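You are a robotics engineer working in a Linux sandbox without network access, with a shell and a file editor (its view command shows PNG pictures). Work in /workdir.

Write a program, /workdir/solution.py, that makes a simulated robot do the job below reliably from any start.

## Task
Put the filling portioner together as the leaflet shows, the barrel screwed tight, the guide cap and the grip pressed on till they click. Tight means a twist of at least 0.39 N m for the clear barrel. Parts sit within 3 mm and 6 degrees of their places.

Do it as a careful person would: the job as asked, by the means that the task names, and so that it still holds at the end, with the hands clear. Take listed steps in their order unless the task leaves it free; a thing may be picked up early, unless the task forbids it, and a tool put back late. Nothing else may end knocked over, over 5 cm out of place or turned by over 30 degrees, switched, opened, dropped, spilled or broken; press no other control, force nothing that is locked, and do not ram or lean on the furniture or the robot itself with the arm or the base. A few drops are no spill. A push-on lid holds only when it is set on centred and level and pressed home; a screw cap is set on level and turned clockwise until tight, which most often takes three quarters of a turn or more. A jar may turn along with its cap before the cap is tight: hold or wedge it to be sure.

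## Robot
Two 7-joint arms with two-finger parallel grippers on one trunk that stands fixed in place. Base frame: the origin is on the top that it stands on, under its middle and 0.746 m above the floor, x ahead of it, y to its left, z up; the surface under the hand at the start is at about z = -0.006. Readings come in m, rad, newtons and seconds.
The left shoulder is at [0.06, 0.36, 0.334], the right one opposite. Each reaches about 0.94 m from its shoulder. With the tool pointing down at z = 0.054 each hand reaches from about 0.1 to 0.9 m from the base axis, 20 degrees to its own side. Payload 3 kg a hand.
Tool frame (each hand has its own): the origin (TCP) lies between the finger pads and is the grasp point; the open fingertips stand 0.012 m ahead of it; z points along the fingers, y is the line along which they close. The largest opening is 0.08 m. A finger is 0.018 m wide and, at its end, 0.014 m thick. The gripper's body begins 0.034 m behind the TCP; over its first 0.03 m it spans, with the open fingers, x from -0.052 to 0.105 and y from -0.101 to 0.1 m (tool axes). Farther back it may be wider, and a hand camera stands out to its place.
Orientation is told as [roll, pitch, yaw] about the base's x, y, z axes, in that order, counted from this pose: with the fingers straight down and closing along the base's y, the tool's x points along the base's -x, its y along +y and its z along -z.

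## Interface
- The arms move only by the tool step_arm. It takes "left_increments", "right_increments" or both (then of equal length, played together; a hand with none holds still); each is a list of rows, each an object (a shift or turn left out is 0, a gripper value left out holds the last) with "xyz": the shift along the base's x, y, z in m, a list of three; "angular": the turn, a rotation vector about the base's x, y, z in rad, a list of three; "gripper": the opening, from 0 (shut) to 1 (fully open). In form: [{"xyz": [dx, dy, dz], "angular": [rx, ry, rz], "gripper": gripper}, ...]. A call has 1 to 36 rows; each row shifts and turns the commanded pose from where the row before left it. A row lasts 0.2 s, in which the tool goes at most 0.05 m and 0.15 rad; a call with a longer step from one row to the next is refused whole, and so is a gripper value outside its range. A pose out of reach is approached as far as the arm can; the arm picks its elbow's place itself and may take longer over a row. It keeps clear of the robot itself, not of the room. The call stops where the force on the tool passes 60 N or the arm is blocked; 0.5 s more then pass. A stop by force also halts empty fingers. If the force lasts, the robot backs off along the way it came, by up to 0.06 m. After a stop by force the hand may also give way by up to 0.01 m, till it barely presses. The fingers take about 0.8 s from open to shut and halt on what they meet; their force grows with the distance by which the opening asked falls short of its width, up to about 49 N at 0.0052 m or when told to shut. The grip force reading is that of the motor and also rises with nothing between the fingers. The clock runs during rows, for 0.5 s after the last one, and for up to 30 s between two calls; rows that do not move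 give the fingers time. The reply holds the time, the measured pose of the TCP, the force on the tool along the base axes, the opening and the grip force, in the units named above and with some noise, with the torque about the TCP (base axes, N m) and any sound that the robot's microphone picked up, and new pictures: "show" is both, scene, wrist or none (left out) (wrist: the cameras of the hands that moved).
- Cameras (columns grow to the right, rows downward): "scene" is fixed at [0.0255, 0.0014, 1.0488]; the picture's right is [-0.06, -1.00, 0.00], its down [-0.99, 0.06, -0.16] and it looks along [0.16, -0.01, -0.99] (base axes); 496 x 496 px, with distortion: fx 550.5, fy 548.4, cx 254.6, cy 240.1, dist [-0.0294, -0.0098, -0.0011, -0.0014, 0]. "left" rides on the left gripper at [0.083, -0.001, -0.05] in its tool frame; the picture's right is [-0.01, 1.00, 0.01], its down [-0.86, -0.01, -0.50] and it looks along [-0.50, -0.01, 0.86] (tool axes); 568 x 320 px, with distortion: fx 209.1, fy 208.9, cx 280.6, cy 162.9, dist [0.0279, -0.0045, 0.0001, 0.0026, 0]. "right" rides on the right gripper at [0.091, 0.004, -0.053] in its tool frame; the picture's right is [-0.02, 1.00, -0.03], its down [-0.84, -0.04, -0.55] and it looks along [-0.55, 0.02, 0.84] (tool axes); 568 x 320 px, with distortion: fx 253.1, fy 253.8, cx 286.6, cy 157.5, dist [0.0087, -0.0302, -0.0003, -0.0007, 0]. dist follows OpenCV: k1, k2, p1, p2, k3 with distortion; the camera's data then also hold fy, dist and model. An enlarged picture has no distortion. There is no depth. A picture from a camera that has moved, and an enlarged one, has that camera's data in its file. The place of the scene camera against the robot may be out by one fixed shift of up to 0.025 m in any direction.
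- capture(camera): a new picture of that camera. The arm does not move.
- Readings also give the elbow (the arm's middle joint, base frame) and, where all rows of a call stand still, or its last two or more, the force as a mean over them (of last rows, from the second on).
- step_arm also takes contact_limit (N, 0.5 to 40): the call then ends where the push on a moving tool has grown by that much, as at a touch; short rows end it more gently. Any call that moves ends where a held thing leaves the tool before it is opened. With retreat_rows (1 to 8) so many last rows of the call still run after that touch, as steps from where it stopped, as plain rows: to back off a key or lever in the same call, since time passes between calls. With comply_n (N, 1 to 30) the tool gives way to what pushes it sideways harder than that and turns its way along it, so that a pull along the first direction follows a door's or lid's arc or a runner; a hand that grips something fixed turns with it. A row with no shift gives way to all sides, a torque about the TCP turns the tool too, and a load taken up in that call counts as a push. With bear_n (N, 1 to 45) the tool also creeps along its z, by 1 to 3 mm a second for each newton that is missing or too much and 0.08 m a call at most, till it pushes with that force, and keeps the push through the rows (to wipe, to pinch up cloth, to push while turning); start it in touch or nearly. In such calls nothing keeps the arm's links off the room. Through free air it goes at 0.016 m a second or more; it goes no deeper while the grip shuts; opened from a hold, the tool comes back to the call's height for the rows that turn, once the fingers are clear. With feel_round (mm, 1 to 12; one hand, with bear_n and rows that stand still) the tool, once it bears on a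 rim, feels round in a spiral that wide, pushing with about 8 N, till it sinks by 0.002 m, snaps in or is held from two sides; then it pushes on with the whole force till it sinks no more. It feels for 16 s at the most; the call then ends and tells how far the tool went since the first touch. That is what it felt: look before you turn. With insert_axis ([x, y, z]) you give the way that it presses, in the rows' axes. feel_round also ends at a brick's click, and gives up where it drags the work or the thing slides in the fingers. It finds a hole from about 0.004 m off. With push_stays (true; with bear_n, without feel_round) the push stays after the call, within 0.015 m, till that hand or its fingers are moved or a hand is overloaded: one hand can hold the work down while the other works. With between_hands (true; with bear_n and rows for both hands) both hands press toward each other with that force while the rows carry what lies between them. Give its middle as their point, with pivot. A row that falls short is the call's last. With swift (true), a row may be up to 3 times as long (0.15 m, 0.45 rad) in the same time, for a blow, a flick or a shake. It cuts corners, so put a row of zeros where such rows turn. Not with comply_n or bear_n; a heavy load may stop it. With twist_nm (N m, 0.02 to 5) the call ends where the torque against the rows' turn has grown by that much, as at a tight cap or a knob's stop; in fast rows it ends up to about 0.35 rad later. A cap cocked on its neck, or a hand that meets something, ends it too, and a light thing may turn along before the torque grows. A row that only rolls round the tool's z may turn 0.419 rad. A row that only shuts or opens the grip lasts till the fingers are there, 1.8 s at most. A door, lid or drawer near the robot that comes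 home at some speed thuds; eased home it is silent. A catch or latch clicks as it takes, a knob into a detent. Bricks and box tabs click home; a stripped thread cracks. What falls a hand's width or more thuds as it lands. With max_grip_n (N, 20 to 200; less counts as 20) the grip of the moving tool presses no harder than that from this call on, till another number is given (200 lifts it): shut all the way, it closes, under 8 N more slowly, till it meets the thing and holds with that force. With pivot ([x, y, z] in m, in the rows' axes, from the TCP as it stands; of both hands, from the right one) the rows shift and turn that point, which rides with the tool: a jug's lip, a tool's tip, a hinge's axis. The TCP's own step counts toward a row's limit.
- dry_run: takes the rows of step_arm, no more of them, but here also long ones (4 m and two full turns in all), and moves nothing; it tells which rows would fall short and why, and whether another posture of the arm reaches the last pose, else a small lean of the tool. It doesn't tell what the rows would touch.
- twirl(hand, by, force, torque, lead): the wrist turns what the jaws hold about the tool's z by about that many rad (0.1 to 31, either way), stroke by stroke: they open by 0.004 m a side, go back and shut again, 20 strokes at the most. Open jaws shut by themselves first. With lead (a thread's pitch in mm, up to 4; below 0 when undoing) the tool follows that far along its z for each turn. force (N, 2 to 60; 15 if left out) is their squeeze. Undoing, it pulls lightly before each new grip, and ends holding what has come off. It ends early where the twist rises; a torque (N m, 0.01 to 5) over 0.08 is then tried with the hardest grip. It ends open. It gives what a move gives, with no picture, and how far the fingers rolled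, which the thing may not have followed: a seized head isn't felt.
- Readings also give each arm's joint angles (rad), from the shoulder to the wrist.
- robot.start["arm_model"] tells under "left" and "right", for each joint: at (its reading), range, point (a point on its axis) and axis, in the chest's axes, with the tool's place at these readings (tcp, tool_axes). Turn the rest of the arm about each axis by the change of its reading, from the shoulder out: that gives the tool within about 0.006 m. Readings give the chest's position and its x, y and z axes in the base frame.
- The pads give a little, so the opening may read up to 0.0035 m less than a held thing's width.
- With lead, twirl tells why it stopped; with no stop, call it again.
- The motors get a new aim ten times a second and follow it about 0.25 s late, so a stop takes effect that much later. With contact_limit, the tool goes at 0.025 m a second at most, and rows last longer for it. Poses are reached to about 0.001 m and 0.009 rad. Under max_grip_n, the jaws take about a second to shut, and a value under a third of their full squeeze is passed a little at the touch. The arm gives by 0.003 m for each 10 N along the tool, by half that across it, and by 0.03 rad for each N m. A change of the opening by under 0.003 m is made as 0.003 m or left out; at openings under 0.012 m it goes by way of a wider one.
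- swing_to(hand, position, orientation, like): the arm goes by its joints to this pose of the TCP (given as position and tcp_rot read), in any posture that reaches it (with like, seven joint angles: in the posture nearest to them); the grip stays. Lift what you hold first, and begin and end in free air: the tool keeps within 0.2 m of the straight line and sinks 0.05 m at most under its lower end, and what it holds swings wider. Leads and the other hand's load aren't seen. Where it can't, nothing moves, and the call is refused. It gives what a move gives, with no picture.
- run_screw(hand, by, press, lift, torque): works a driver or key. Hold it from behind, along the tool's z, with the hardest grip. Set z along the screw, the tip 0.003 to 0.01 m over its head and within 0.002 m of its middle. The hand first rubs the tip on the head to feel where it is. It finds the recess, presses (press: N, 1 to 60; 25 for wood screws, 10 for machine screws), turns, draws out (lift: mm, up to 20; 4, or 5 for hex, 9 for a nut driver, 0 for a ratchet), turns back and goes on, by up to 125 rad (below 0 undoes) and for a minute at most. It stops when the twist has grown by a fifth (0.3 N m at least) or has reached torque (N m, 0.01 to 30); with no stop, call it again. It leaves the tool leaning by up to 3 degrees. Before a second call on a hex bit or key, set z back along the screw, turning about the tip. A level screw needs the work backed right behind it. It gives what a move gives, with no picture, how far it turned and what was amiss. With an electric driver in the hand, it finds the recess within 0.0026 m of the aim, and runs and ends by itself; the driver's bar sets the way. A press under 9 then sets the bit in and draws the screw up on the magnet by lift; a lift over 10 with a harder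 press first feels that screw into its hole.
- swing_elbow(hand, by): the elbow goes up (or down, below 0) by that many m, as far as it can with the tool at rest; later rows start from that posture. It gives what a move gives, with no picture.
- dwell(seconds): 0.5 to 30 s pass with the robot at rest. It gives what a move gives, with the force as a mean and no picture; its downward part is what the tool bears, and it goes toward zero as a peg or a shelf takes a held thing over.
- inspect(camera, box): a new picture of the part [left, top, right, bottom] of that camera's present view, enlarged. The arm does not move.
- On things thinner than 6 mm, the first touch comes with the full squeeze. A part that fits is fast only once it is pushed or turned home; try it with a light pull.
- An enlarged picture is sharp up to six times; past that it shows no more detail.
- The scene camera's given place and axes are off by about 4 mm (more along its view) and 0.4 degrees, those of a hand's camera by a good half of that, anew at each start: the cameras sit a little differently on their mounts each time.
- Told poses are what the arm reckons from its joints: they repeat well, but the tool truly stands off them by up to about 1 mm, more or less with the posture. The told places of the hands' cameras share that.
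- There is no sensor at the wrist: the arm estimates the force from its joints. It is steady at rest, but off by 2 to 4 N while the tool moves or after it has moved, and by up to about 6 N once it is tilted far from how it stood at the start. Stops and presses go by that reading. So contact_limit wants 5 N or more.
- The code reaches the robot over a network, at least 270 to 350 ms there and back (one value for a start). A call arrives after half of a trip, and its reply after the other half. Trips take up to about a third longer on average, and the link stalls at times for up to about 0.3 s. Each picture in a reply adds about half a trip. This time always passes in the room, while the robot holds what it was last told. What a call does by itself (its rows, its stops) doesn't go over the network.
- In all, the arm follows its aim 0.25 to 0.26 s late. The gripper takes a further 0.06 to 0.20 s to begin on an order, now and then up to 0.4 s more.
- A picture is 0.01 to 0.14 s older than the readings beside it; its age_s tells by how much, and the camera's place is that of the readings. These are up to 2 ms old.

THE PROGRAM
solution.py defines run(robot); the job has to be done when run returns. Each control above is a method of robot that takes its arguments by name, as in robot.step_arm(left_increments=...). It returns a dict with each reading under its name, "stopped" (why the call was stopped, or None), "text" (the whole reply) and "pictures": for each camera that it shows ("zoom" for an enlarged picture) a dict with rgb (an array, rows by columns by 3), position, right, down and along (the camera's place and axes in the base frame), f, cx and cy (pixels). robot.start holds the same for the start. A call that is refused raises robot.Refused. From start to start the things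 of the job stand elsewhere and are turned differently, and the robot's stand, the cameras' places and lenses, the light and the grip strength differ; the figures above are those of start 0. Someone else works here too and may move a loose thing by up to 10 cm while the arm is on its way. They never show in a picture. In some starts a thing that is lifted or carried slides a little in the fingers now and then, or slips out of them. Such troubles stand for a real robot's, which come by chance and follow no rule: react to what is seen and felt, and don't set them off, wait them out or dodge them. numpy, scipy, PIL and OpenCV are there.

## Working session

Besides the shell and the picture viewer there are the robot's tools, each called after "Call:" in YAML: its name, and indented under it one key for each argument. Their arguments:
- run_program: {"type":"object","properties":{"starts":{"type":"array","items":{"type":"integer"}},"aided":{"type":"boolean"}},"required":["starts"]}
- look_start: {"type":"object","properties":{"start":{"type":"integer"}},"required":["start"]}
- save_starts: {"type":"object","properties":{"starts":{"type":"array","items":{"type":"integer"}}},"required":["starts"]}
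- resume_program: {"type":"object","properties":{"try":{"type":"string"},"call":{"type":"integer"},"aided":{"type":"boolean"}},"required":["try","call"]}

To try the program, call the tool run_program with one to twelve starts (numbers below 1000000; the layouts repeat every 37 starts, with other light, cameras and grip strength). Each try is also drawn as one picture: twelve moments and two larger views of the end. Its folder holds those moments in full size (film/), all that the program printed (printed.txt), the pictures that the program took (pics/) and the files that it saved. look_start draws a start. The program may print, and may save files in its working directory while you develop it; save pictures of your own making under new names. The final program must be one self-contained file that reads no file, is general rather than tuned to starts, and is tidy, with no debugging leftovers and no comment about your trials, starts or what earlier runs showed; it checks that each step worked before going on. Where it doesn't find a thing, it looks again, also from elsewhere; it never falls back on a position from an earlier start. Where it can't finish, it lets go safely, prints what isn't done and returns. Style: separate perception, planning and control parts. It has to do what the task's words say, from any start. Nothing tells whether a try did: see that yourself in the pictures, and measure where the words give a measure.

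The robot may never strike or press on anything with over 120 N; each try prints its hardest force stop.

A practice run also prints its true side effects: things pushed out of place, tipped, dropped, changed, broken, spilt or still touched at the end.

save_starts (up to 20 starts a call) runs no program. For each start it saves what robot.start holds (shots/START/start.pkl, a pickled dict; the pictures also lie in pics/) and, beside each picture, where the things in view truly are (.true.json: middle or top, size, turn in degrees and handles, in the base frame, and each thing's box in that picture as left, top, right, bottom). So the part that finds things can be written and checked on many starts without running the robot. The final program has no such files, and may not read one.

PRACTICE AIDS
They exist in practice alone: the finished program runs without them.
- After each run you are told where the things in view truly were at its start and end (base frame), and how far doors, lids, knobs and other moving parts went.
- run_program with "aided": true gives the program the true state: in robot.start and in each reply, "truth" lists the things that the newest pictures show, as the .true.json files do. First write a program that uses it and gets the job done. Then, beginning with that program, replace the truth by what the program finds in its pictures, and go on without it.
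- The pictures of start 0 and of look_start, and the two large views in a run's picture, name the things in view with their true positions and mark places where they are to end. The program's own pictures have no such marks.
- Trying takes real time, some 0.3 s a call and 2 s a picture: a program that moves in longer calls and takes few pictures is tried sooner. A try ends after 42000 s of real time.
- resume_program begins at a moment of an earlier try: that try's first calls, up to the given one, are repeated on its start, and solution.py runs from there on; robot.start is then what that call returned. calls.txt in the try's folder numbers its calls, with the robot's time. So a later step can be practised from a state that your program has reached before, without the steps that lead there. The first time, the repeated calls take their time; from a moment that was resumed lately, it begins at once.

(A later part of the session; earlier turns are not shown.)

```bash
cd /workdir && wc -l src/*.py && ls runs | tail -8
```

```text
    91 src/00_head.py
   232 src/10_parts.py
   168 src/20_see.py
   285 src/30_survey.py
    77 src/35_measure.py
    86 src/38_world.py
   106 src/40_kin.py
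   166 src/45_space.py
   302 src/50_plan.py
   131 src/60_rig.py
   464 src/70_job.py
  2108 total
039_start28
039_start29
040_start106
040_start28
040_start29
040_start74
040_start75
040_start98
```

```bash
cd /workdir && cat src/70_job.py
```

```text
# ======================================================================================
# The job
# ======================================================================================

class Job:
    # Where the left camera looks down from (the right one mirrors it), the tool's yaw, the lean from straight down.
    LOOKOUTS = np.array([(0.27, 0.38, 0.5, 0.0, -0.1), (0.13, 0.15, 0.47, -1.2, -0.1), (0.3, 0.12, 0.47, -0.3, -0.1),
                         (0.55, 0.08, 0.48, -3.14, 0.0), (0.55, 0.33, 0.48, -3.0, 0.0)])
    FURTHER_LOOKOUTS = np.array([(0.1, 0.58, 0.4, 1.4, 0.0), (0.4, 0.55, 0.42, -1.6, 0.1), (0.4, 0.22, 0.36, -1.6, 0.0),
                                 (0.02, 0.16, 0.36, -1.6, 0.0)])
    ATTEMPTS, MOVES = 10, 8
    # The twist's reading is rough: the barrel is tight once so many readings in a row have such a mean (N m).
    TIGHT = ((1, 1.1), (2, 0.85), (6, 0.65), (14, 0.5))
    HARDEST_PRESS, PRESS_STEPS = 50.0, 40

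    def __init__(self, robot):
        self.rig = Rig(robot)
        self.planner = Planner(self.rig.arms)
        self.world = World()
        self.hand = HANDS[0]
        self.station = None
        self.load = None

    # ---- getting about

    def swing(self, hand, posture, load=None):
        rig = self.rig
        start = rig.posture(hand)
        if abs(start - posture).max() < 0.03:
            return
        space = self.planner.space(self.world, hand, rig.gap(hand), load, other_posture=rig.posture(other(hand)))
        route = plan_route(space, start, posture)
        if route is None:
            raise Trouble(f"no free way for the {hand} arm")
        for leg in itertools.pairwise([start, *route]):
            rig.swing(hand, *leg)

    def travel(self, hand, posture):
        if hand != self.hand:
            self.swing(self.hand, PARKED)
            self.hand = hand
        self.swing(hand, posture, self.load)

    def arrive(self, station):
        self.planner.shun(station)
        self.travel(station.hand, station.posture)
        self.station = station

    def go(self, pose, **options):
        for _ in range(2):
            if self.rig.move(self.hand, pose, **options):
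                return
            if self.rig.readings["stopped"]:
                break
        raise Trouble(f"the {self.hand} hand was held up")

    def withdraw(self):
        """Takes the hand back out along its approach."""
        touch, *_, near, hover = self.station.poses
        pose, way = self.rig.pose(self.hand), unit(near.p - touch.p)
        self.go(pose.shifted(way * (way @ (hover.p - pose.p))))
        self.station = None

    def lower(self, pose, guided=0.0):
        """Goes down till the tool meets something, and tells how far over the pose that was.

        A stop on a chamfer moves the tool to the middle, so it goes on for as long as it gains.
        Within the guided height a part can only be sticking, and is pushed harder.
        """
        rig, hand = self.rig, self.hand
        aim, over = pose, np.inf
        for force in (8, 20, 35):
            while True:
                rig.move(hand, aim.shifted(-(2 + 0.4 * force) * MM * UP), stride=2.5 * MM, contact_limit=force)
                before, over = over, rig.pose(hand).p[2] - pose.p[2]
                aim = Pose(np.r_[rig.pose(hand).p[:2], pose.p[2]], pose.R)
                if over < 2.5 * MM or over > before - 0.5 * MM:
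                    break
            if not 4 * MM < over < guided:
                break
        if rig.push(hand) > 8:
            rig.ease(hand)
        return over

    # ---- looking

    def get_ready(self):
        rig = self.rig
        for hand in HANDS:
            rig.move(hand, rig.pose(hand).shifted([-0.05, 0, 0.43 - rig.pose(hand).p[2]]), stride=0.04)
        for hand in HANDS:
            self.swing(hand, PARKED)

    def calibrate(self):
        rig, hand = self.rig, self.hand
        views = [rig.look_closely(hand, rig.pose(hand).outward([[0, side * 0.047, -0.004]]), 0.026) for side in (1, -1)]
        fit = camera_offset(views)
        if fit.support > SEEN:
            rig.camera_offsets[hand] += fit.values

    def look_round(self, lookouts):
        rig = self.rig
        for hand in (self.hand, other(self.hand)):
            mount, side = rig.mounts[hand], np.sign(rig.arms[hand].shoulder[1])
            for *place, yaw, lean in lookouts * [1, side, 1, side, 1]:
                R = tool_axes(yaw, np.arctan2(-mount.R[0, 2], mount.R[2, 2]) + lean)
                posture = self.planner.posture_for(self.world, hand, [Pose(place - R @ mount.p, R)])
                if posture is None:
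                    continue
                self.travel(hand, posture)
                if rig.gap(hand) < 0.079:
                    rig.set_gap(hand, 0.08)
                if not rig.camera_offsets[hand].any():
                    self.calibrate()
                yield Overview(rig.look(hand))

    def survey(self):
        """Looks the table over. The further lookouts are only safe to reach once there is a map."""
        overviews = list(self.look_round(self.LOOKOUTS))
        if not self.world.stack:
            self.world.take_in(overviews)
        self.world.take_in(overviews + list(self.look_round(self.FURTHER_LOOKOUTS)))

    def face(self, body, earlier=None):
        """Brings a camera near a body."""
        station = self.planner.viewing(self.world, body, earlier)
        if station:
            self.planner.shun(station)
            self.travel(station.hand, station.posture)
            self.rig.set_gap(self.hand, 0.08)
        return station

    def examine(self, body):
        """Finds out from two sides how a part rests."""
        world, views, station = self.world, [], None
        around = body.on_axis(body.shape.bulk)
        corners = around + np.linalg.norm(body.points - around, axis=1).max() * box_corners([(-1, -1, -0.3), (1, 1, 0.7)])
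        while len(views) < 2 and (station := self.face(body, station)):
            views.append(self.rig.look_closely(self.hand, corners, 8 * MM))
        found, support = identify(body, views, world.level, world.scale_error) if views else (body, 0.0)
        if support < SEEN:
            world.ruled_out.append(world.loose.pop(body.shape))
        else:
            world.confirm(found)

    def measure(self, bodies, views, lift, sway=1e-6, screens=()):
        """Takes one more close-up of some bodies and fits them to all of these close-ups."""
        reach = 4 * MM if views else 14 * MM
        views.append(self.rig.look_closely(self.hand, np.concatenate([body.points for body in bodies]), reach + 3 * MM))
        found, fit = locate(bodies, views, reach, lift, self.world.scale_error, self.load, screens, sway)
        if fit.support < SEEN:
            raise Trouble(f"the {bodies[-1].shape.name} isn't seen where it should be")
        return found

    def measure_stack(self, views):
        world = self.world
        cut, lift = world.top - 0.058 * world.scale, world.level_error + world.scale_error * (world.top - world.level)
        shown = [body for body in world.stack if body.top > cut]
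        screens = [body for body in world.stack if body.top <= cut and body.shape is not BARREL]
        found = self.measure(shown, views, lift, screens=screens)
        world.move_stack(shown[-1], found[-1])

    def check_load(self):
        view = self.rig.look_closely(self.hand, self.rig.pose(self.hand).outward(self.load.points), 10 * MM)
        load, fit = locate_load(self.load, view)
        if fit.support < SEEN:
            raise Trouble(f"the {load.shape.name} isn't seen in the fingers")
        self.load = load

    # ---- picking and placing

    def holds(self, step):
        give = 2 * step.radius * self.world.scale - self.rig.gap(self.hand)
        return -2.5 * MM < give < 5.5 * MM and self.rig.squeeze(self.hand) > 1.0

    def grab(self, step, squeeze):
        self.rig.set_gap(self.hand, 0.0, squeeze)
        if not self.holds(step):
            raise Trouble(f"the fingers missed the {step.shape.name}")

    def pick(self, step, station):
        rig, world, views = self.rig, self.world, []
        touch, near, *_ = station.poses
        planned = world.loose[step.shape]
        sway = 1e-6 if abs(planned.tilt - step.shape.tilts).min() < 1e-3 else 0.05
        self.arrive(station)
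        rig.set_gap(self.hand, opening(step, world.scale))
        body, = self.measure([planned], views, world.level_error, sway)
        self.go(adapted(touch, step, planned, body).shifted(near.p - touch.p))
        world.learn(*self.measure([body], views, world.level_error, sway))
        self.go(adapted(touch, step, planned, world.loose[step.shape]), stride=5 * MM, contact_limit=10)
        self.grab(step, step.squeeze)
        self.load = as_held(step, world.loose.pop(step.shape), rig.pose(self.hand))
        self.withdraw()

    def bringing(self, target, near):
        """The tool pose, turned as little as can be from a given one, that has the load at the target."""
        R = turn_onto(near.R @ self.load.axis, target.axis) @ near.R
        pose = Pose(target.pose.p - R @ self.load.pose.p, R)
        return pose.shifted(finger_lift(pose, self.world.level) * UP)

    def let_go(self, step):
        self.rig.set_gap(self.hand, opening(step, self.world.scale))
        self.load = None
        self.withdraw()

    def set_down(self, step, station, target):
        self.arrive(station)
        with contextlib.suppress(Trouble):
            self.check_load()
        down = self.bringing(target, station.poses[0])
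        self.go(down.shifted(10 * MM * UP))
        if self.lower(down) > 9 * MM:
            raise Trouble(f"the {step.shape.name} didn't reach the table")
        self.world.loose[step.shape] = target
        self.world.doubtful.add(step.shape)
        self.let_go(step)

    def insert(self, step, station):
        """Lowers the load onto the stack and tells how far short it stays."""
        world, views = self.world, []
        touch, _, near, _ = station.poses
        for closer, stride in ((0.0, 0.025), (7 * MM, 4 * MM)):
            self.check_load()
            self.measure_stack(views)
            target = world.seat(step, step.proud + step.drop)
            down = self.bringing(target, touch)
            self.go(down.shifted(near.p - touch.p - closer * UP), stride=stride)
        guided = max(world.top - target.bottom - 4 * MM, 4 * MM)
        short = self.lower(down, guided)
        if short > guided + step.catch:
            raise Trouble(f"the {step.shape.name} didn't go down to its place")
        return short

    def seat(self, step, station):
        """Puts the load on the stack. If it slips out on the way, it may still have fallen into its place."""
        self.rig.snaps = 0
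        self.arrive(station)
        try:
            short, support = self.insert(step, station), SEEN
        except Trouble:
            self.rig.wait()
            if self.holds(step):
                raise
            short, support = 0.0, WELL_SEEN
        self.world.stack.append(self.world.seat(step, step.proud + short * (short > 2.5 * MM)))
        self.let_go(step)
        self.check_seat(step, step.proud, support)

    def check_seat(self, step, above=0.0, support=SEEN, reach=6 * MM):
        """Looks for the newest part of the stack where it was left and where it is meant to be.

        True if it sits straight and low enough. One that is at neither place counts as lost.
        """
        *under, left = self.world.stack
        meant = self.world.seat(step, above)
        view = self.rig.look_closely(self.hand, np.r_[left.points, meant.points], reach + 6 * MM)
        screens = [screen for screen in under[-2:] if screen.shape is not BARREL]
        (found,), fit = best_fit(locate([body], [view], reach, 3 * MM, 1e-6, screens=screens, sway=0.1) for body in (left, meant))
        if fit.support < support or found.top < meant.top - above - 4.5 * MM:
            self.world.stack.pop()
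            raise Trouble(f"the {meant.shape.name} isn't seen on the portioner")
        if found.top < left.top - 3 * MM:
            self.world.stack[-1] = meant
        return found.top < meant.top + 5 * MM and found.tilt < 0.07

    def seek_on_stack(self, step):
        """A part that is nowhere on the table may have fallen into its place."""
        body = self.world.seat(step, step.proud)
        if not self.face(body):
            raise Trouble(f"the {step.shape.name} isn't found")
        self.world.stack.append(body)
        self.check_seat(step, step.proud, WELL_SEEN, 12 * MM)

    def nudge(self, body):
        """Pushes a part away from where no hand can take it."""
        station, push = self.planner.nudging(self.world, body)
        if station is None:
            raise Trouble(f"no way to take the {body.shape.name}")
        self.arrive(station)
        self.rig.set_gap(self.hand, 0.0)
        self.go(station.poses[0], stride=5 * MM, contact_limit=10)
        self.rig.move(self.hand, station.poses[0].shifted(push), stride=5 * MM, contact_limit=10)
        self.world.loose[body.shape] = body.moved(Pose(push - 8 * MM * unit(push), np.eye(3)))
        self.world.doubtful.add(body.shape)
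        self.go(station.poses[0])
        self.withdraw()

    def fetch(self, step):
        world = self.world
        if not world.stack:
            raise Trouble("the stand isn't found")
        for _ in range(self.MOVES):
            if world.stack[-1].shape is step.shape:
                return
            if step.shape in world.doubtful and step.shape in world.loose:
                self.examine(world.loose[step.shape])
            if step.shape not in world.loose:
                return self.seek_on_stack(step)
            if transfer := self.planner.next_transfer(world, step, world.loose[step.shape]):
                self.carry_out(step, transfer)
            else:
                self.nudge(world.loose[step.shape])
        raise Trouble(f"the {step.shape.name} gets no nearer to its place")

    def carry_out(self, step, transfer):
        self.pick(step, transfer.pick)
        if transfer.seated:
            self.seat(step, transfer.place)
        else:
            self.set_down(step, transfer.place, transfer.target)
        del self.planner.failures[-2:]

    # ---- fastening

    def approach_stack(self, station, gap):
        if station is None:
            raise Trouble("no hand can get at the portioner")
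        views = []
        self.arrive(station)
        self.rig.set_gap(self.hand, gap)
        self.measure_stack(views)
        self.go(station.poses[-2])
        self.measure_stack(views)

    def leave_stack(self, step):
        self.withdraw()
        self.world.stack[-1] = self.world.seat(step)
        if not self.check_seat(step):
            raise Trouble(f"the {step.shape.name} doesn't sit right")
        self.planner.failures.pop()

    def reach_round(self, step):
        """Brings the open fingers round a part of the stack. Gives that pose and how far the hand can turn from it."""
        world = self.world
        station, stroke = self.planner.twisting(world, step)
        self.approach_stack(station, opening(step, world.scale))
        grasp = grasp_pose(step, world.on_stack(step.shape), station.poses[-1].R)
        self.go(grasp, stride=5 * MM, contact_limit=10)
        return grasp, stroke

    def bear_down(self, angle, about=None):
        """One small step of a press with a clockwise turn. It gives way to the side load that the arm's bending brings."""
        rig, hand = self.rig, self.hand
        depth = np.clip(rig.GIVE * (self.HARDEST_PRESS - rig.push(hand)), 0, 2.5 * MM)
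        aim = rig.aims[hand].shifted(np.r_[rig.GIVE / 2 * rig.force(hand)[:2], -depth])
        rig.move(hand, aim.clockwise(angle, about), stride=MM, swivel=0.015)

    def turn_barrel(self, step, angle):
        """One clockwise stroke. Bearing down keeps the stand from turning along. True once the barrel is tight."""
        rig, hand = self.rig, self.hand
        end, twists = rig.aims[hand].clockwise(angle), []
        self.grab(step, step.squeeze)
        rig.move(hand, rig.aims[hand].clockwise(0.03), swivel=0.01, bear_n=22)
        if rig.move(hand, rig.aims[hand].clockwise(angle - 0.03), swivel=0.07, bear_n=22, twist_nm=0.4):
            return False
        for _ in range(2 * self.PRESS_STEPS):
            if angle_about(-UP, rig.aims[hand].R[:, 0], end.R[:, 0]) < 0 or not self.holds(step):
                break
            if rig.push(hand) < 0.8 * self.HARDEST_PRESS:
                self.bear_down(0.0)
                continue
            self.bear_down(0.04)
            twists.append(rig.twist(hand))
            if any(sum(twists[-count:]) > count * mean for count, mean in self.TIGHT):
                return True
        return False

    def screw_on(self, step):
        grasp, stroke = self.reach_round(step)
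        rig, hand = self.rig, self.hand
        for _ in range(int(20 / stroke) + 1):
            tight = self.turn_barrel(step, stroke)
            rig.ease(hand)
            drift = Pose((rig.pose(hand).p - grasp.p) * [1, 1, 0], np.eye(3))
            grasp, self.world.stack = drift @ grasp, [body.moved(drift) for body in self.world.stack]
            rig.set_gap(hand, opening(step, self.world.scale))
            rig.aims[hand] = rig.pose(hand)
            if tight:
                return self.leave_stack(step)
            self.go(grasp, swivel=0.14)
        raise Trouble("the barrel doesn't get tight")

    def settle_ring(self, step):
        """Twists the piston to and fro, so that the ring doesn't stay caught on its hub."""
        rod = STEPS[PARTS.index(PISTON)]
        grasp, stroke = self.reach_round(rod)
        self.grab(rod, 20.0)
        for angle in (min(stroke, 1.2), 0.0):
            self.rig.move(self.hand, grasp.clockwise(angle), swivel=0.14)
        self.rig.set_gap(self.hand, opening(rod, self.world.scale))
        self.leave_stack(step)

    def press_home(self, step):
        """Presses a part that has to click, or that sticks, with the fingertips on both sides of its bore.

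        They also turn, which frees a wedged part; only clockwise, so that the barrel stays tight.
        """
        rig, world = self.rig, self.world
        if world.stack[-1].top < world.seat(step).top + MM:
            return
        gap = 3 * step.shape.bore * world.scale
        station, stroke = self.planner.pressing(world, gap)
        planned = world.stack[-1].middle
        self.approach_stack(station, gap)
        hand, home = self.hand, station.poses[0].shifted(world.seat(step).middle - planned)
        self.go(station.poses[0].shifted(world.stack[-1].middle - planned + 0.035 * UP))
        self.lower(home.shifted(step.proud * UP))
        for _ in range(self.PRESS_STEPS):
            if rig.snaps if step.clicks else rig.pose(hand).p[2] < home.p[2] + 1.2 * MM:
                break
            self.bear_down(stroke / self.PRESS_STEPS, planned)
        if step.clicks and not rig.snaps:
            raise Trouble(f"the {step.shape.name} doesn't click")
        self.leave_stack(step)

    # ---- the whole

    def recover(self, step):
        """Gets the hand out and empty after a trouble."""
        self.rig.wait()
        if self.load and not self.holds(step):
            self.load = None
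        try:
            if self.station:
                self.withdraw() if self.load else self.let_go(step)
        finally:
            self.station = None
        if self.load:
            transfer = self.planner.putting_aside(self.world, self.hand, step, self.load)
            if transfer is None:
                raise Trouble(f"no place to put the {step.shape.name} down")
            self.set_down(step, transfer.place, transfer.target)

    def do(self, step):
        """Puts one part in its place and fastens it. After a trouble, it looks the table over and tries anew."""
        fasten = {BARREL: self.screw_on, RING: self.settle_ring}.get(step.shape, self.press_home)
        for attempt in range(self.ATTEMPTS):
            try:
                if attempt:
                    self.recover(step)
                if attempt or not self.world.stack:
                    self.survey()
                self.fetch(step)
                return fasten(step)
            except Trouble:
                self.world.doubtful.add(step.shape)
                if attempt == self.ATTEMPTS - 1:
                    raise


def run(robot):
    job, steps = Job(robot), list(STEPS)
    try:
        job.get_ready()
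        while steps:
            job.do(steps[0])
            steps.pop(0)
    except Trouble as trouble:
        with contextlib.suppress(Trouble):
            job.recover(steps[0])
        print(f"Stopped: {trouble}. Not fitted:", ", ".join(step.shape.name for step in steps))
```

```bash
cd /workdir && cat src/00_head.py src/10_parts.py src/35_measure.py src/38_world.py
```

```text
"""Assembles the filling portioner with two arms and their hand cameras.

Sections: geometry and part models, perception, planning, control, the job itself.
Lengths are in metres, angles in radians, all in the robot's base frame unless said otherwise.
"""
import contextlib
import itertools
from dataclasses import dataclass, replace

import cv2
import numpy as np
from scipy import ndimage
from scipy.spatial import ConvexHull
from scipy.spatial.distance import cdist
from scipy.spatial.transform import Rotation

# ======================================================================================
# Geometry
# ======================================================================================

MM = 0.001
UP = np.array([0.0, 0.0, 1.0])
TOOL_DOWN = np.diag([-1.0, 1.0, -1.0])
HANDS = ("left", "right")


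def unit(v):
    v = np.asarray(v, float)
    return v / np.maximum(np.linalg.norm(v, axis=-1, keepdims=True), 1e-12)


def turn(vector):
    """Rotation matrix (or matrices) of a rotation vector."""
    return Rotation.from_rotvec(np.array(vector, float)).as_matrix()


def heading(angle):
    return np.array([np.cos(angle), np.sin(angle), 0.0])


def angle_between(a, b):
    return float(np.arctan2(np.linalg.norm(np.cross(a, b)), np.dot(a, b)))


def turn_onto(a, b):
    """The least turn that takes one direction to another."""
    return turn(unit(np.cross(a, b)) * angle_between(a, b))


def across(axis):
    """Two unit vectors square to an axis and to each other."""
    u = unit(np.cross([0.0, 1.0, 0.0] if abs(axis[2]) > 0.7 else UP, axis))
    return u, np.cross(axis, u)


def tool_axes(yaw, lean=0.0):
    """Tool pointing down, leant about its closing line (above 0: camera side up), then turned."""
    return turn(yaw * UP) @ turn([0.0, lean, 0.0]) @ TOOL_DOWN


def box_corners(opposite):
    return np.array(list(itertools.product(*np.transpose(opposite))))


def other(hand):
    return HANDS[1 - HANDS.index(hand)]


@dataclass(frozen=True)
class Pose:
    """A frame: its origin p and its axes as the columns of R."""
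    p: np.ndarray
    R: np.ndarray

    def outward(self, points):
        return np.asarray(points) @ self.R.T + self.p

    def inverse(self):
        return Pose(-self.R.T @ self.p, self.R.T)

    def shifted(self, by):
        return Pose(self.p + by, self.R)

    def clockwise(self, angle, about=None):
        """Turned about the vertical through some point, or through its own origin."""
        R, about = turn(-angle * UP), self.p if about is None else about
        return Pose(about + R @ (self.p - about), R @ self.R)

    def __matmul__(self, inner):
        return Pose(self.outward(inner.p), self.R @ inner.R)


# ======================================================================================
# Part models
# ======================================================================================

class Shape:
    """A solid of revolution at its nominal size, perhaps with some blocks beside it.

    The outline is (radius, height) in mm, anticlockwise round its section; a block is two opposite corners.
    tilts are the angles from the vertical, in degrees, at which it can rest on a table, the usual one first.
    """

    def __init__(self, name, colour, tilts, outline, blocks=()):
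        self.name, self.colour, self.tilts = name, colour, np.radians(tilts)
        self.blocks = np.reshape(blocks, (-1, 2, 3)) * MM
        self.starts = np.array(outline, float) * MM
        self.runs = np.roll(self.starts, -1, 0) - self.starts
        self.normals = unit(self.runs[:, ::-1] * [1, -1])
        self.bore, self.radius, self.height = self.starts[:, 0].min(), *self.starts.max(0)
        self.long = self.height > 3 * self.radius
        self.drums = [np.array([start, start + run]) for start, run in zip(self.starts, self.runs) if run[1] > 0]
        ring = np.array([heading(a) for a in np.arange(20) * np.pi / 10])
        self.pieces = [np.concatenate([r * ring + z * UP for r, z in drum]) for drum in self.drums]
        self.pieces += [box_corners(block) for block in self.blocks]
        self.bulk = np.average([d[:, 1].mean() for d in self.drums],
                               weights=[np.ptp(d[:, 1]) * d[:, 0].mean() ** 2 for d in self.drums])

    def distance(self, points):
        """From each point to the solid with its holes filled; below zero inside."""
        radial = np.hypot(points[..., 0], points[..., 1])
        gaps = [np.stack([radial - d[:, 0].max(), abs(points[..., 2] - d[:, 1].mean()) - np.ptp(d[:, 1]) / 2], -1)
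                for d in self.drums]
        gaps += [abs(points - block.mean(0)) - np.ptp(block, 0) / 2 for block in self.blocks]
        return np.min([np.linalg.norm(np.maximum(g, 0), axis=-1) + np.minimum(g.max(-1), 0) for g in gaps], 0)

    def edges(self, eye):
        """Points on the rims and on the contour as seen from the eye, their tangents and weights."""
        distance, bearing = np.hypot(*eye[:2]), np.arctan2(eye[1], eye[0])
        points, tangents, weights = [], [], []
        for i, ((r, z), run, normal) in enumerate(zip(self.starts, self.runs, self.normals)):
            if r > 0:
                a = np.linspace(0, 2 * np.pi, int(30 + 2500 * r), endpoint=False)
                sight = np.c_[distance * np.cos(a - bearing) - r, np.full(len(a), eye[2] - z)]
                facing = (sight @ self.normals[[i - 1, i]].T > 0).sum(1)
                convex = run @ self.normals[i - 1] < 0
                a, facing = a[facing >= 2 - convex], facing[facing >= 2 - convex]
                points.append(np.c_[r * np.cos(a), r * np.sin(a), np.full(len(a), z)])
                tangents.append(np.c_[-np.sin(a), np.cos(a), np.zeros(len(a))])
                weights.append(np.where(facing == 1, 1.0, 0.4))
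            reach = normal[0] * r - normal[1] * (eye[2] - z)
            count = int(np.linalg.norm(run) / (1.5 * MM))
            if count and r + run[0] / 2 > 0 and abs(reach) < abs(normal[0]) * distance:
                radii, heights = ([r, z] + np.outer((np.arange(count) + 0.5) / count, run)).T
                for a in bearing + np.array([1, -1]) * np.arccos(reach / (normal[0] * distance)):
                    points.append(np.c_[radii * np.cos(a), radii * np.sin(a), heights])
                    tangents.append(np.tile(unit(run[0] * heading(a) + run[1] * UP), (count, 1)))
                    weights.append(np.ones(count))
        return np.concatenate(points), np.concatenate(tangents), np.concatenate(weights)

    def hides(self, points, eye):
        """Whether the solid stands between each point and the eye."""
        way = unit(eye - points)[:, None]
        start = points[:, None]
        outward, upward = self.normals.T
        level = np.sum(self.normals * self.starts, 1) - upward * start[..., 2]
        climb = upward * way[..., 2]
        a = outward ** 2 * np.sum(way[..., :2] ** 2, -1) - climb ** 2
        b = outward ** 2 * np.sum(way[..., :2] * start[..., :2], -1) + level * climb
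        c = outward ** 2 * np.sum(start[..., :2] ** 2, -1) - level ** 2
        square = np.where(abs(outward) < 1e-6, 0.0, b * b - a * c)
        hidden = np.zeros(len(points), bool)
        for sign in (1, -1):
            t = (sign * np.sqrt(np.maximum(square, 0)) - b) / (a + 1e-12)
            hit = start + t[..., None] * way
            offset = np.stack([np.hypot(hit[..., 0], hit[..., 1]), hit[..., 2]], -1) - self.starts
            share = np.sum(offset * self.runs, -1) / np.sum(self.runs ** 2, 1)
            on_face = (abs(np.sum(offset * self.normals, -1)) < 1e-6) & (share > 0) & (share < 1)
            hidden |= np.any((square >= 0) & (t > 0.2 * MM) & on_face, 1)
        return hidden


class Wire:
    """Straight edges, each given by its two ends in mm, that hide nothing."""

    height = 0.0

    def __init__(self, lines):
        share = np.linspace(0.1, 0.9, 12)[:, None]
        lines = np.array(lines) * MM
        self.points = np.concatenate([a + share * (b - a) for a, b in lines])
        self.tangents = np.repeat(unit(lines[:, 1] - lines[:, 0]), len(share), 0)

    def edges(self, eye):
        return self.points, self.tangents, np.ones(len(self.points))

    def hides(self, points, eye):
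        return np.zeros(len(points), bool)


@dataclass(frozen=True)
class Body:
    """A shape at its true size in some frame. The pose's origin is the middle of its underside."""
    shape: Shape
    pose: Pose
    scale: float

    def outward(self, points):
        return self.pose.outward(np.asarray(points) * self.scale)

    def inward(self, points):
        return (points - self.pose.p) @ self.pose.R / self.scale

    def on_axis(self, height):
        return self.outward(height * UP)

    def distance(self, points):
        return self.scale * self.shape.distance(self.inward(points))

    def moved(self, by):
        return replace(self, pose=by @ self.pose)

    @property
    def axis(self):
        return self.pose.R[:, 2]

    @property
    def middle(self):
        return self.on_axis(self.shape.height / 2)

    @property
    def top(self):
        return self.on_axis(self.shape.height)[2]

    @property
    def points(self):
        """Points all round its turned surface."""
        return self.outward(np.concatenate(self.shape.pieces[:len(self.shape.drums)]))

    @property
    def bottom(self):
        return min(self.outward(piece)[:, 2].min() for piece in self.shape.pieces)

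    @property
    def tilt(self):
        return angle_between(self.axis, UP)

    @property
    def yaw(self):
        return np.arctan2(self.axis[1], self.axis[0])

    @property
    def lying(self):
        return abs(self.axis[2]) < 0.9


def resting(shape, place, level, scale, tilt=0.0, yaw=0.0):
    """A body on the table, with its bulk over the given place."""
    R = turn(yaw * UP) @ turn([0.0, tilt, 0.0])
    lowest = min((piece @ R[2]).min() for piece in shape.pieces)
    return Body(shape, Pose(np.r_[place[:2] - scale * shape.bulk * R[:2, 2], level - scale * lowest], R), scale)


def distinct_yaws(shape, tilt, count):
    """The headings that are worth trying for a shape that rests at some tilt."""
    return np.arange(count if len(shape.blocks) or 0.1 < tilt < 3.0 else 1) * 2 * np.pi / count


def finger_boxes(gap):
    """Opposite corners of the boxes that hold the two fingers, in the tool frame."""
    boxes = np.array([[[-9, 0, -6], [9, 15, 12]], [[-10.5, 8, -20], [10.5, 23, -6]], [[-11, 11, -40], [11, 27, -20]]])
    return [(box * MM + [0, gap / 2, 0]) * [1, side, 1] for box in boxes for side in (1, -1)]


FINGER = Wire([[(8.75, 9.3, -6), (8.75, 9.3, 8)], [(8.75, 14.2, -6), (8.75, 14.2, 8)],
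               [(8.75, 0, -6), (8.75, 8, -6)], [(-8.75, 0, -6), (-8.75, 8, -6)],
               [(8.75, 0, -6), (-8.75, 0, -6)], [(8.75, 8, -6), (-8.75, 8, -6)],
               [(8.75, 8, -6), (10.25, 15.3, -20)], [(-8.75, 8, -6), (-10.25, 15.3, -20)],
               [(8.75, 15.4, -6), (10.25, 23.1, -20)]])
STAND = Shape("stand", "red", [0],
              [(13.5, 72), (24, 72), (24, 83.1), (23.1, 84), (15, 84), (13.5, 82.4)],
              [[(-65, -60, 0), (65, 80, 12)], [(-18, 30, 12), (18, 68, 72)], [(-32, -32, 60), (32, 32, 72)]])
NOZZLE = Shape("steel nozzle", "grey", [0, 62.7, 180],
               [(5, 0), (7.3, 0), (13, 18), (13, 30), (22.8, 30), (22.8, 39), (9, 39), (7.35, 37.5), (7.35, 20)])
VALVE = Shape("red valve", "red", [0, 54.8, 90, 180],
              [(0, 0), (4.1, 0), (6.9, 5.6), (6.9, 9), (10.5, 9), (10.5, 16.5), (8.9, 18), (0, 18)])
SEAL = Shape("white seal ring", "white", [0, 90, 180],
             [(13.3, 0), (20, 0), (22.2, 2.2), (22.2, 9.5), (11.1, 9.5), (11.1, 2.2)])
BARREL = Shape("clear barrel", "grey", [93.7, 0],
               [(27, 0), (29.4, 0), (29.4, 33), (24.7, 33), (24.7, 100), (22, 100), (20.6, 98.6), (20.6, 33),
                (12.3, 33), (12.3, 30), (25.2, 30), (25.2, 2.2)])
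PISTON = Shape("piston", "white", [0, 98.7],
               [(0, 0), (18.5, 0), (19.8, 1.5), (19.8, 8), (9.7, 8), (9.7, 18), (5, 18), (5, 105), (4, 107), (0, 107)])
RING = Shape("blue piston ring", "blue", [0, 90],
             [(11.65, 0), (18.75, 0), (19.9, 1.25), (19.9, 7.75), (18.75, 9), (11.65, 9), (10.4, 7.75), (10.4, 1.25)])
CAP = Shape("black guide cap", "black", [0, 90, 180],
            [(27, 0), (27.9, 0), (28.4, 0.5), (28.4, 15), (27.4, 16), (5.65, 16), (5.65, 10), (7.6, 8), (25.5, 8), (25.5, 1.5)])
SLEEVE = Shape("brass portion sleeve", "yellow", [0, 90],
               [(6.75, 0), (10.5, 0), (11, 0.5), (11, 17.5), (10.5, 18), (6.75, 18), (5.5, 16.75), (5.5, 1.25)])
GRIP = Shape("red piston grip", "red", [0, 64.8, 90, 180],
             [(6.9, 0), (11, 0), (11, 12.2), (19, 16.7), (19, 27), (12, 32), (0, 32), (0, 13), (5.3, 13), (5.3, 1.5)])
PARTS = (NOZZLE, VALVE, SEAL, BARREL, PISTON, RING, CAP, SLEEVE, GRIP)


@dataclass(frozen=True)
class Step:
    """One step of the leaflet, with lengths at the nominal size.

    seat: the part's underside over the stand's. radius: where the part is held. tip: how low the fingers reach on it.
    squeeze: the grip's limit in newtons. proud: how far over its seat it rests till it is screwed or clicked home.
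    drop: how far over that it is let go. catch: how much higher it may stick while the grip puts it out of round.
    """
    shape: Shape
    seat: float
    radius: float
    tip: float
    squeeze: float = 200.0
    proud: float = 0.0
    drop: float = 0.0
    catch: float = 0.0
    clicks: bool = False


STEPS = (Step(NOZZLE, 54 * MM, 22.8 * MM, 28.5 * MM, drop=2 * MM),
         Step(VALVE, 84 * MM, 10.5 * MM, 7.5 * MM, squeeze=20.0, drop=2 * MM),
         Step(SEAL, 93 * MM, 22.2 * MM, 1.8 * MM, squeeze=20.0, catch=6 * MM),
         Step(BARREL, 74 * MM, 24.7 * MM, 70 * MM, proud=8 * MM),
         Step(PISTON, 107 * MM, 5 * MM, 82 * MM),
         Step(RING, 115 * MM, 19.9 * MM, 1.8 * MM, squeeze=20.0, drop=57.5 * MM),
         Step(CAP, 166 * MM, 28.4 * MM, 3 * MM, proud=1.5 * MM, clicks=True),
         Step(SLEEVE, 182 * MM, 11 * MM, 3 * MM),
         Step(GRIP, 202 * MM, 19 * MM, 13 * MM, proud=1.5 * MM, clicks=True))


# ======================================================================================
# Perception: measuring from close up
# ======================================================================================

SEEN, WELL_SEEN = 0.5, 0.72


def camera_offset(views):
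    """How far a hand's camera sits from its told place (tool axes), from close-ups of its own fingers."""
    tool, gap = views[0].tool, views[0].gap
    fingers = [Body(FINGER, tool @ Pose(np.array([0, side * gap / 2, 0]), np.diag([1.0, side, 1.0])), 1.0) for side in (1, -1)]

    def scenes(offset):
        return [(replace(view, tool=None, camera=view.camera.shifted(tool.R @ offset)), fingers, ()) for view in views]

    return EdgeFitter(scenes, np.zeros(3), [3 * MM] * 3).search([9 * MM] * 3, [21] * 3).refine()


def locate(bodies, views, reach, lift, growth, load=None, screens=(), sway=1e-6):
    """Fits bodies that stand together, within reach of where they are expected.

    Their height may be off by about lift, their size by the share growth, their tilt by sway.
    Returns the fitted bodies and the fit.
    """
    pivot = bodies[-1].middle

    def placed(values):
        R, grown = turn(values[4:]), 1 + values[3]
        return [Body(b.shape, Pose(pivot + values[:3] + grown * R @ (b.pose.p - pivot), R @ b.pose.R), grown * b.scale)
                for b in bodies]

    def scenes(values):
        return [(view, placed(values), screens if load is None else [*screens, load.moved(view.tool)]) for view in views]

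    lying = bodies[-1].lying
    fitter = EdgeFitter(scenes, np.zeros(7), [reach, reach, lift, growth, sway, sway, 0.1 if lying else 1e-6])
    fitter.search([reach, reach, 2 * lift], [25, 25, 5])
    fit = fitter.refine((1.5, 1.0, 1.0, 0.7, 0.5, 0.35, 0.25, 0.2, 0.15)[0 if lying else 2:])
    return placed(fit.values), fit


def best_fit(results):
    return max(results, key=lambda result: result[1].evidence)


def identify(body, views, level, growth):
    """Tries each way that a part can rest about where it is thought to be. Returns the best body and its support."""
    shape = body.shape
    guesses = [resting(shape, body.on_axis(shape.bulk), level + 2 * MM, body.scale, tilt, body.yaw + yaw)
               for tilt in shape.tilts for yaw in distinct_yaws(shape, tilt, 24)]
    results = max(([locate([guess], [view], 12 * MM, 3 * MM, growth, sway=0.1) for view in views] for guess in guesses),
                  key=lambda results: sum(fit.evidence for _, fit in results))
    (found,), _ = locate(best_fit(results)[0], views, 4 * MM, 3 * MM, growth)
    for tilt in shape.tilts[abs(shape.tilts - found.tilt) < 0.07]:
        found = resting(shape, found.on_axis(shape.bulk), found.bottom, found.scale, tilt, found.yaw)
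    return found, min(fit.support for _, fit in results)


def locate_load(load, view):
    """Fits a held body, given in the tool frame; it may have slid and turned between the pads."""
    def placed(values):
        return load.moved(Pose(values[[0, 2, 1]], turn([values[4], values[3], 0.0])))

    def scenes(values):
        return [(view, [placed(values).moved(view.tool)], ())]

    def fitted(pitch):
        fitter = EdgeFitter(scenes, [0, 0, 0, pitch, 0], [3 * MM, 3 * MM, 0.3 * MM, 0.05, 0.007])
        fitter.search([(18 if load.shape.long else 10) * MM] * 2, [35, 35])
        fit = fitter.refine((1.0, 0.7, 0.5, 0.35, 0.25, 0.2, 0.15))
        return placed(fit.values), fit

    result = fitted(0.0)
    if result[1].support > WELL_SEEN:
        return result
    return best_fit(map(fitted, np.linspace(-0.6, 0.6, 13)))

class World:
    """What is known of the table: the loose parts, the stand with what is on it, and all else.

    All parts share one scale and stand on one level; each close look improves both.
    Doubtful are the parts that may have been tipped over.
    """

    def __init__(self):
        self.level, self.level_error = -4 * MM, 5 * MM
        self.scale, self.scale_error = 1.0, 0.02
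        self.surroundings = Surroundings(level=self.level)
        self.loose, self.doubtful, self.ruled_out = {}, set(), []
        self.stack = []

    @property
    def bodies(self):
        return [*self.stack, *self.loose.values()]

    @property
    def top(self):
        return max(body.top for body in self.stack)

    def on_stack(self, shape):
        return self.stack[1 + PARTS.index(shape)]

    def seat(self, step, above=0.0):
        stand = self.stack[0]
        return Body(step.shape, Pose(stand.on_axis(step.seat + above), np.eye(3)), stand.scale)

    def room_for(self, shape, points):
        """How far points are from the table's border and from all things but one part."""
        return np.min([body.distance(points) for body in self.bodies if body.shape is not shape]
                      + [self.surroundings.to_clutter(points), self.surroundings.to_border(points)], 0)

    def move_stack(self, before, after):
        """Shifts and sizes the whole stack as one of its bodies was."""
        growth = after.scale / before.scale
        self.stack = [Body(body.shape, Pose(after.pose.p + growth * (body.pose.p - before.pose.p), body.pose.R), after.scale)
                      for body in self.stack]

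    def _handicap(self, body):
        """Counts against a place where something else stood before, or where a close look didn't find this part."""
        looks = sum(was.shape is body.shape and np.linalg.norm(was.middle - body.middle) < 0.025 for was in self.ruled_out)
        return 0.15 * (looks + (self.surroundings.to_clutter(body.middle[None])[0] < 2 * MM))

    def take_in(self, overviews):
        """Finds the things anew in some wide pictures, keeping those that haven't moved."""
        stand = assign(candidates([STAND], overviews, self.level, self.scale)).get(STAND)
        if stand and not self.stack:
            self.scale = stand.scale / 1.025
            self.stack = [replace(stand, scale=self.scale)]
            self.loose = assign(candidates(PARTS, overviews, self.level, self.scale), self.stack)
        elif stand and np.linalg.norm(stand.pose.p - self.stack[0].pose.p) > 8 * MM:
            self.stack = [body.moved(stand.pose @ self.stack[0].pose.inverse()) for body in self.stack]
        options = [(score, body) for body in self.loose.values() if (score := likeness(body, overviews)) > FAINT]
        self.loose = {body.shape: body for score, body in options if score > CLEAR and body.shape not in self.doubtful}
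        missing = [shape for shape in PARTS[len(self.stack[1:]):] if shape not in self.loose]
        options += candidates(missing, overviews, self.level, self.scale, any_tilt=True)
        self.loose |= assign([(score - self._handicap(body), body) for score, body in options], self.bodies)
        self.doubtful.update(missing)
        self.surroundings = Surroundings(overviews, self.level, self.bodies)

    def _on_table(self, body):
        body = replace(body, scale=self.scale)
        return replace(body, pose=body.pose.shifted((self.level - body.bottom) * UP))

    def _rests_on_table(self, body):
        return abs(body.bottom - self.level) < 3 * self.level_error + MM and not on_plate(*body.points.T[:2]).any()

    def confirm(self, body):
        self.loose[body.shape] = self._on_table(body) if self._rests_on_table(body) else body
        self.doubtful.discard(body.shape)

    def learn(self, body):
        """Takes in the close measurement of a loose part. One that rests on something else says nothing of the table."""
        self.loose[body.shape] = body
        if not self._rests_on_table(body):
            return
        trust = self.level_error ** 2 / (self.level_error ** 2 + (0.8 * MM) ** 2)
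        self.level = self.surroundings.level = self.level + trust * (body.bottom - self.level)
        self.scale += trust * (body.scale - self.scale)
        self.level_error = max(self.level_error * np.sqrt(1 - trust), 0.5 * MM)
        self.scale_error = max(self.scale_error * np.sqrt(1 - trust), 0.003)
        self.loose = {shape: self._on_table(body) for shape, body in self.loose.items()}
        self.move_stack(self.stack[0], self._on_table(self.stack[0]))
```

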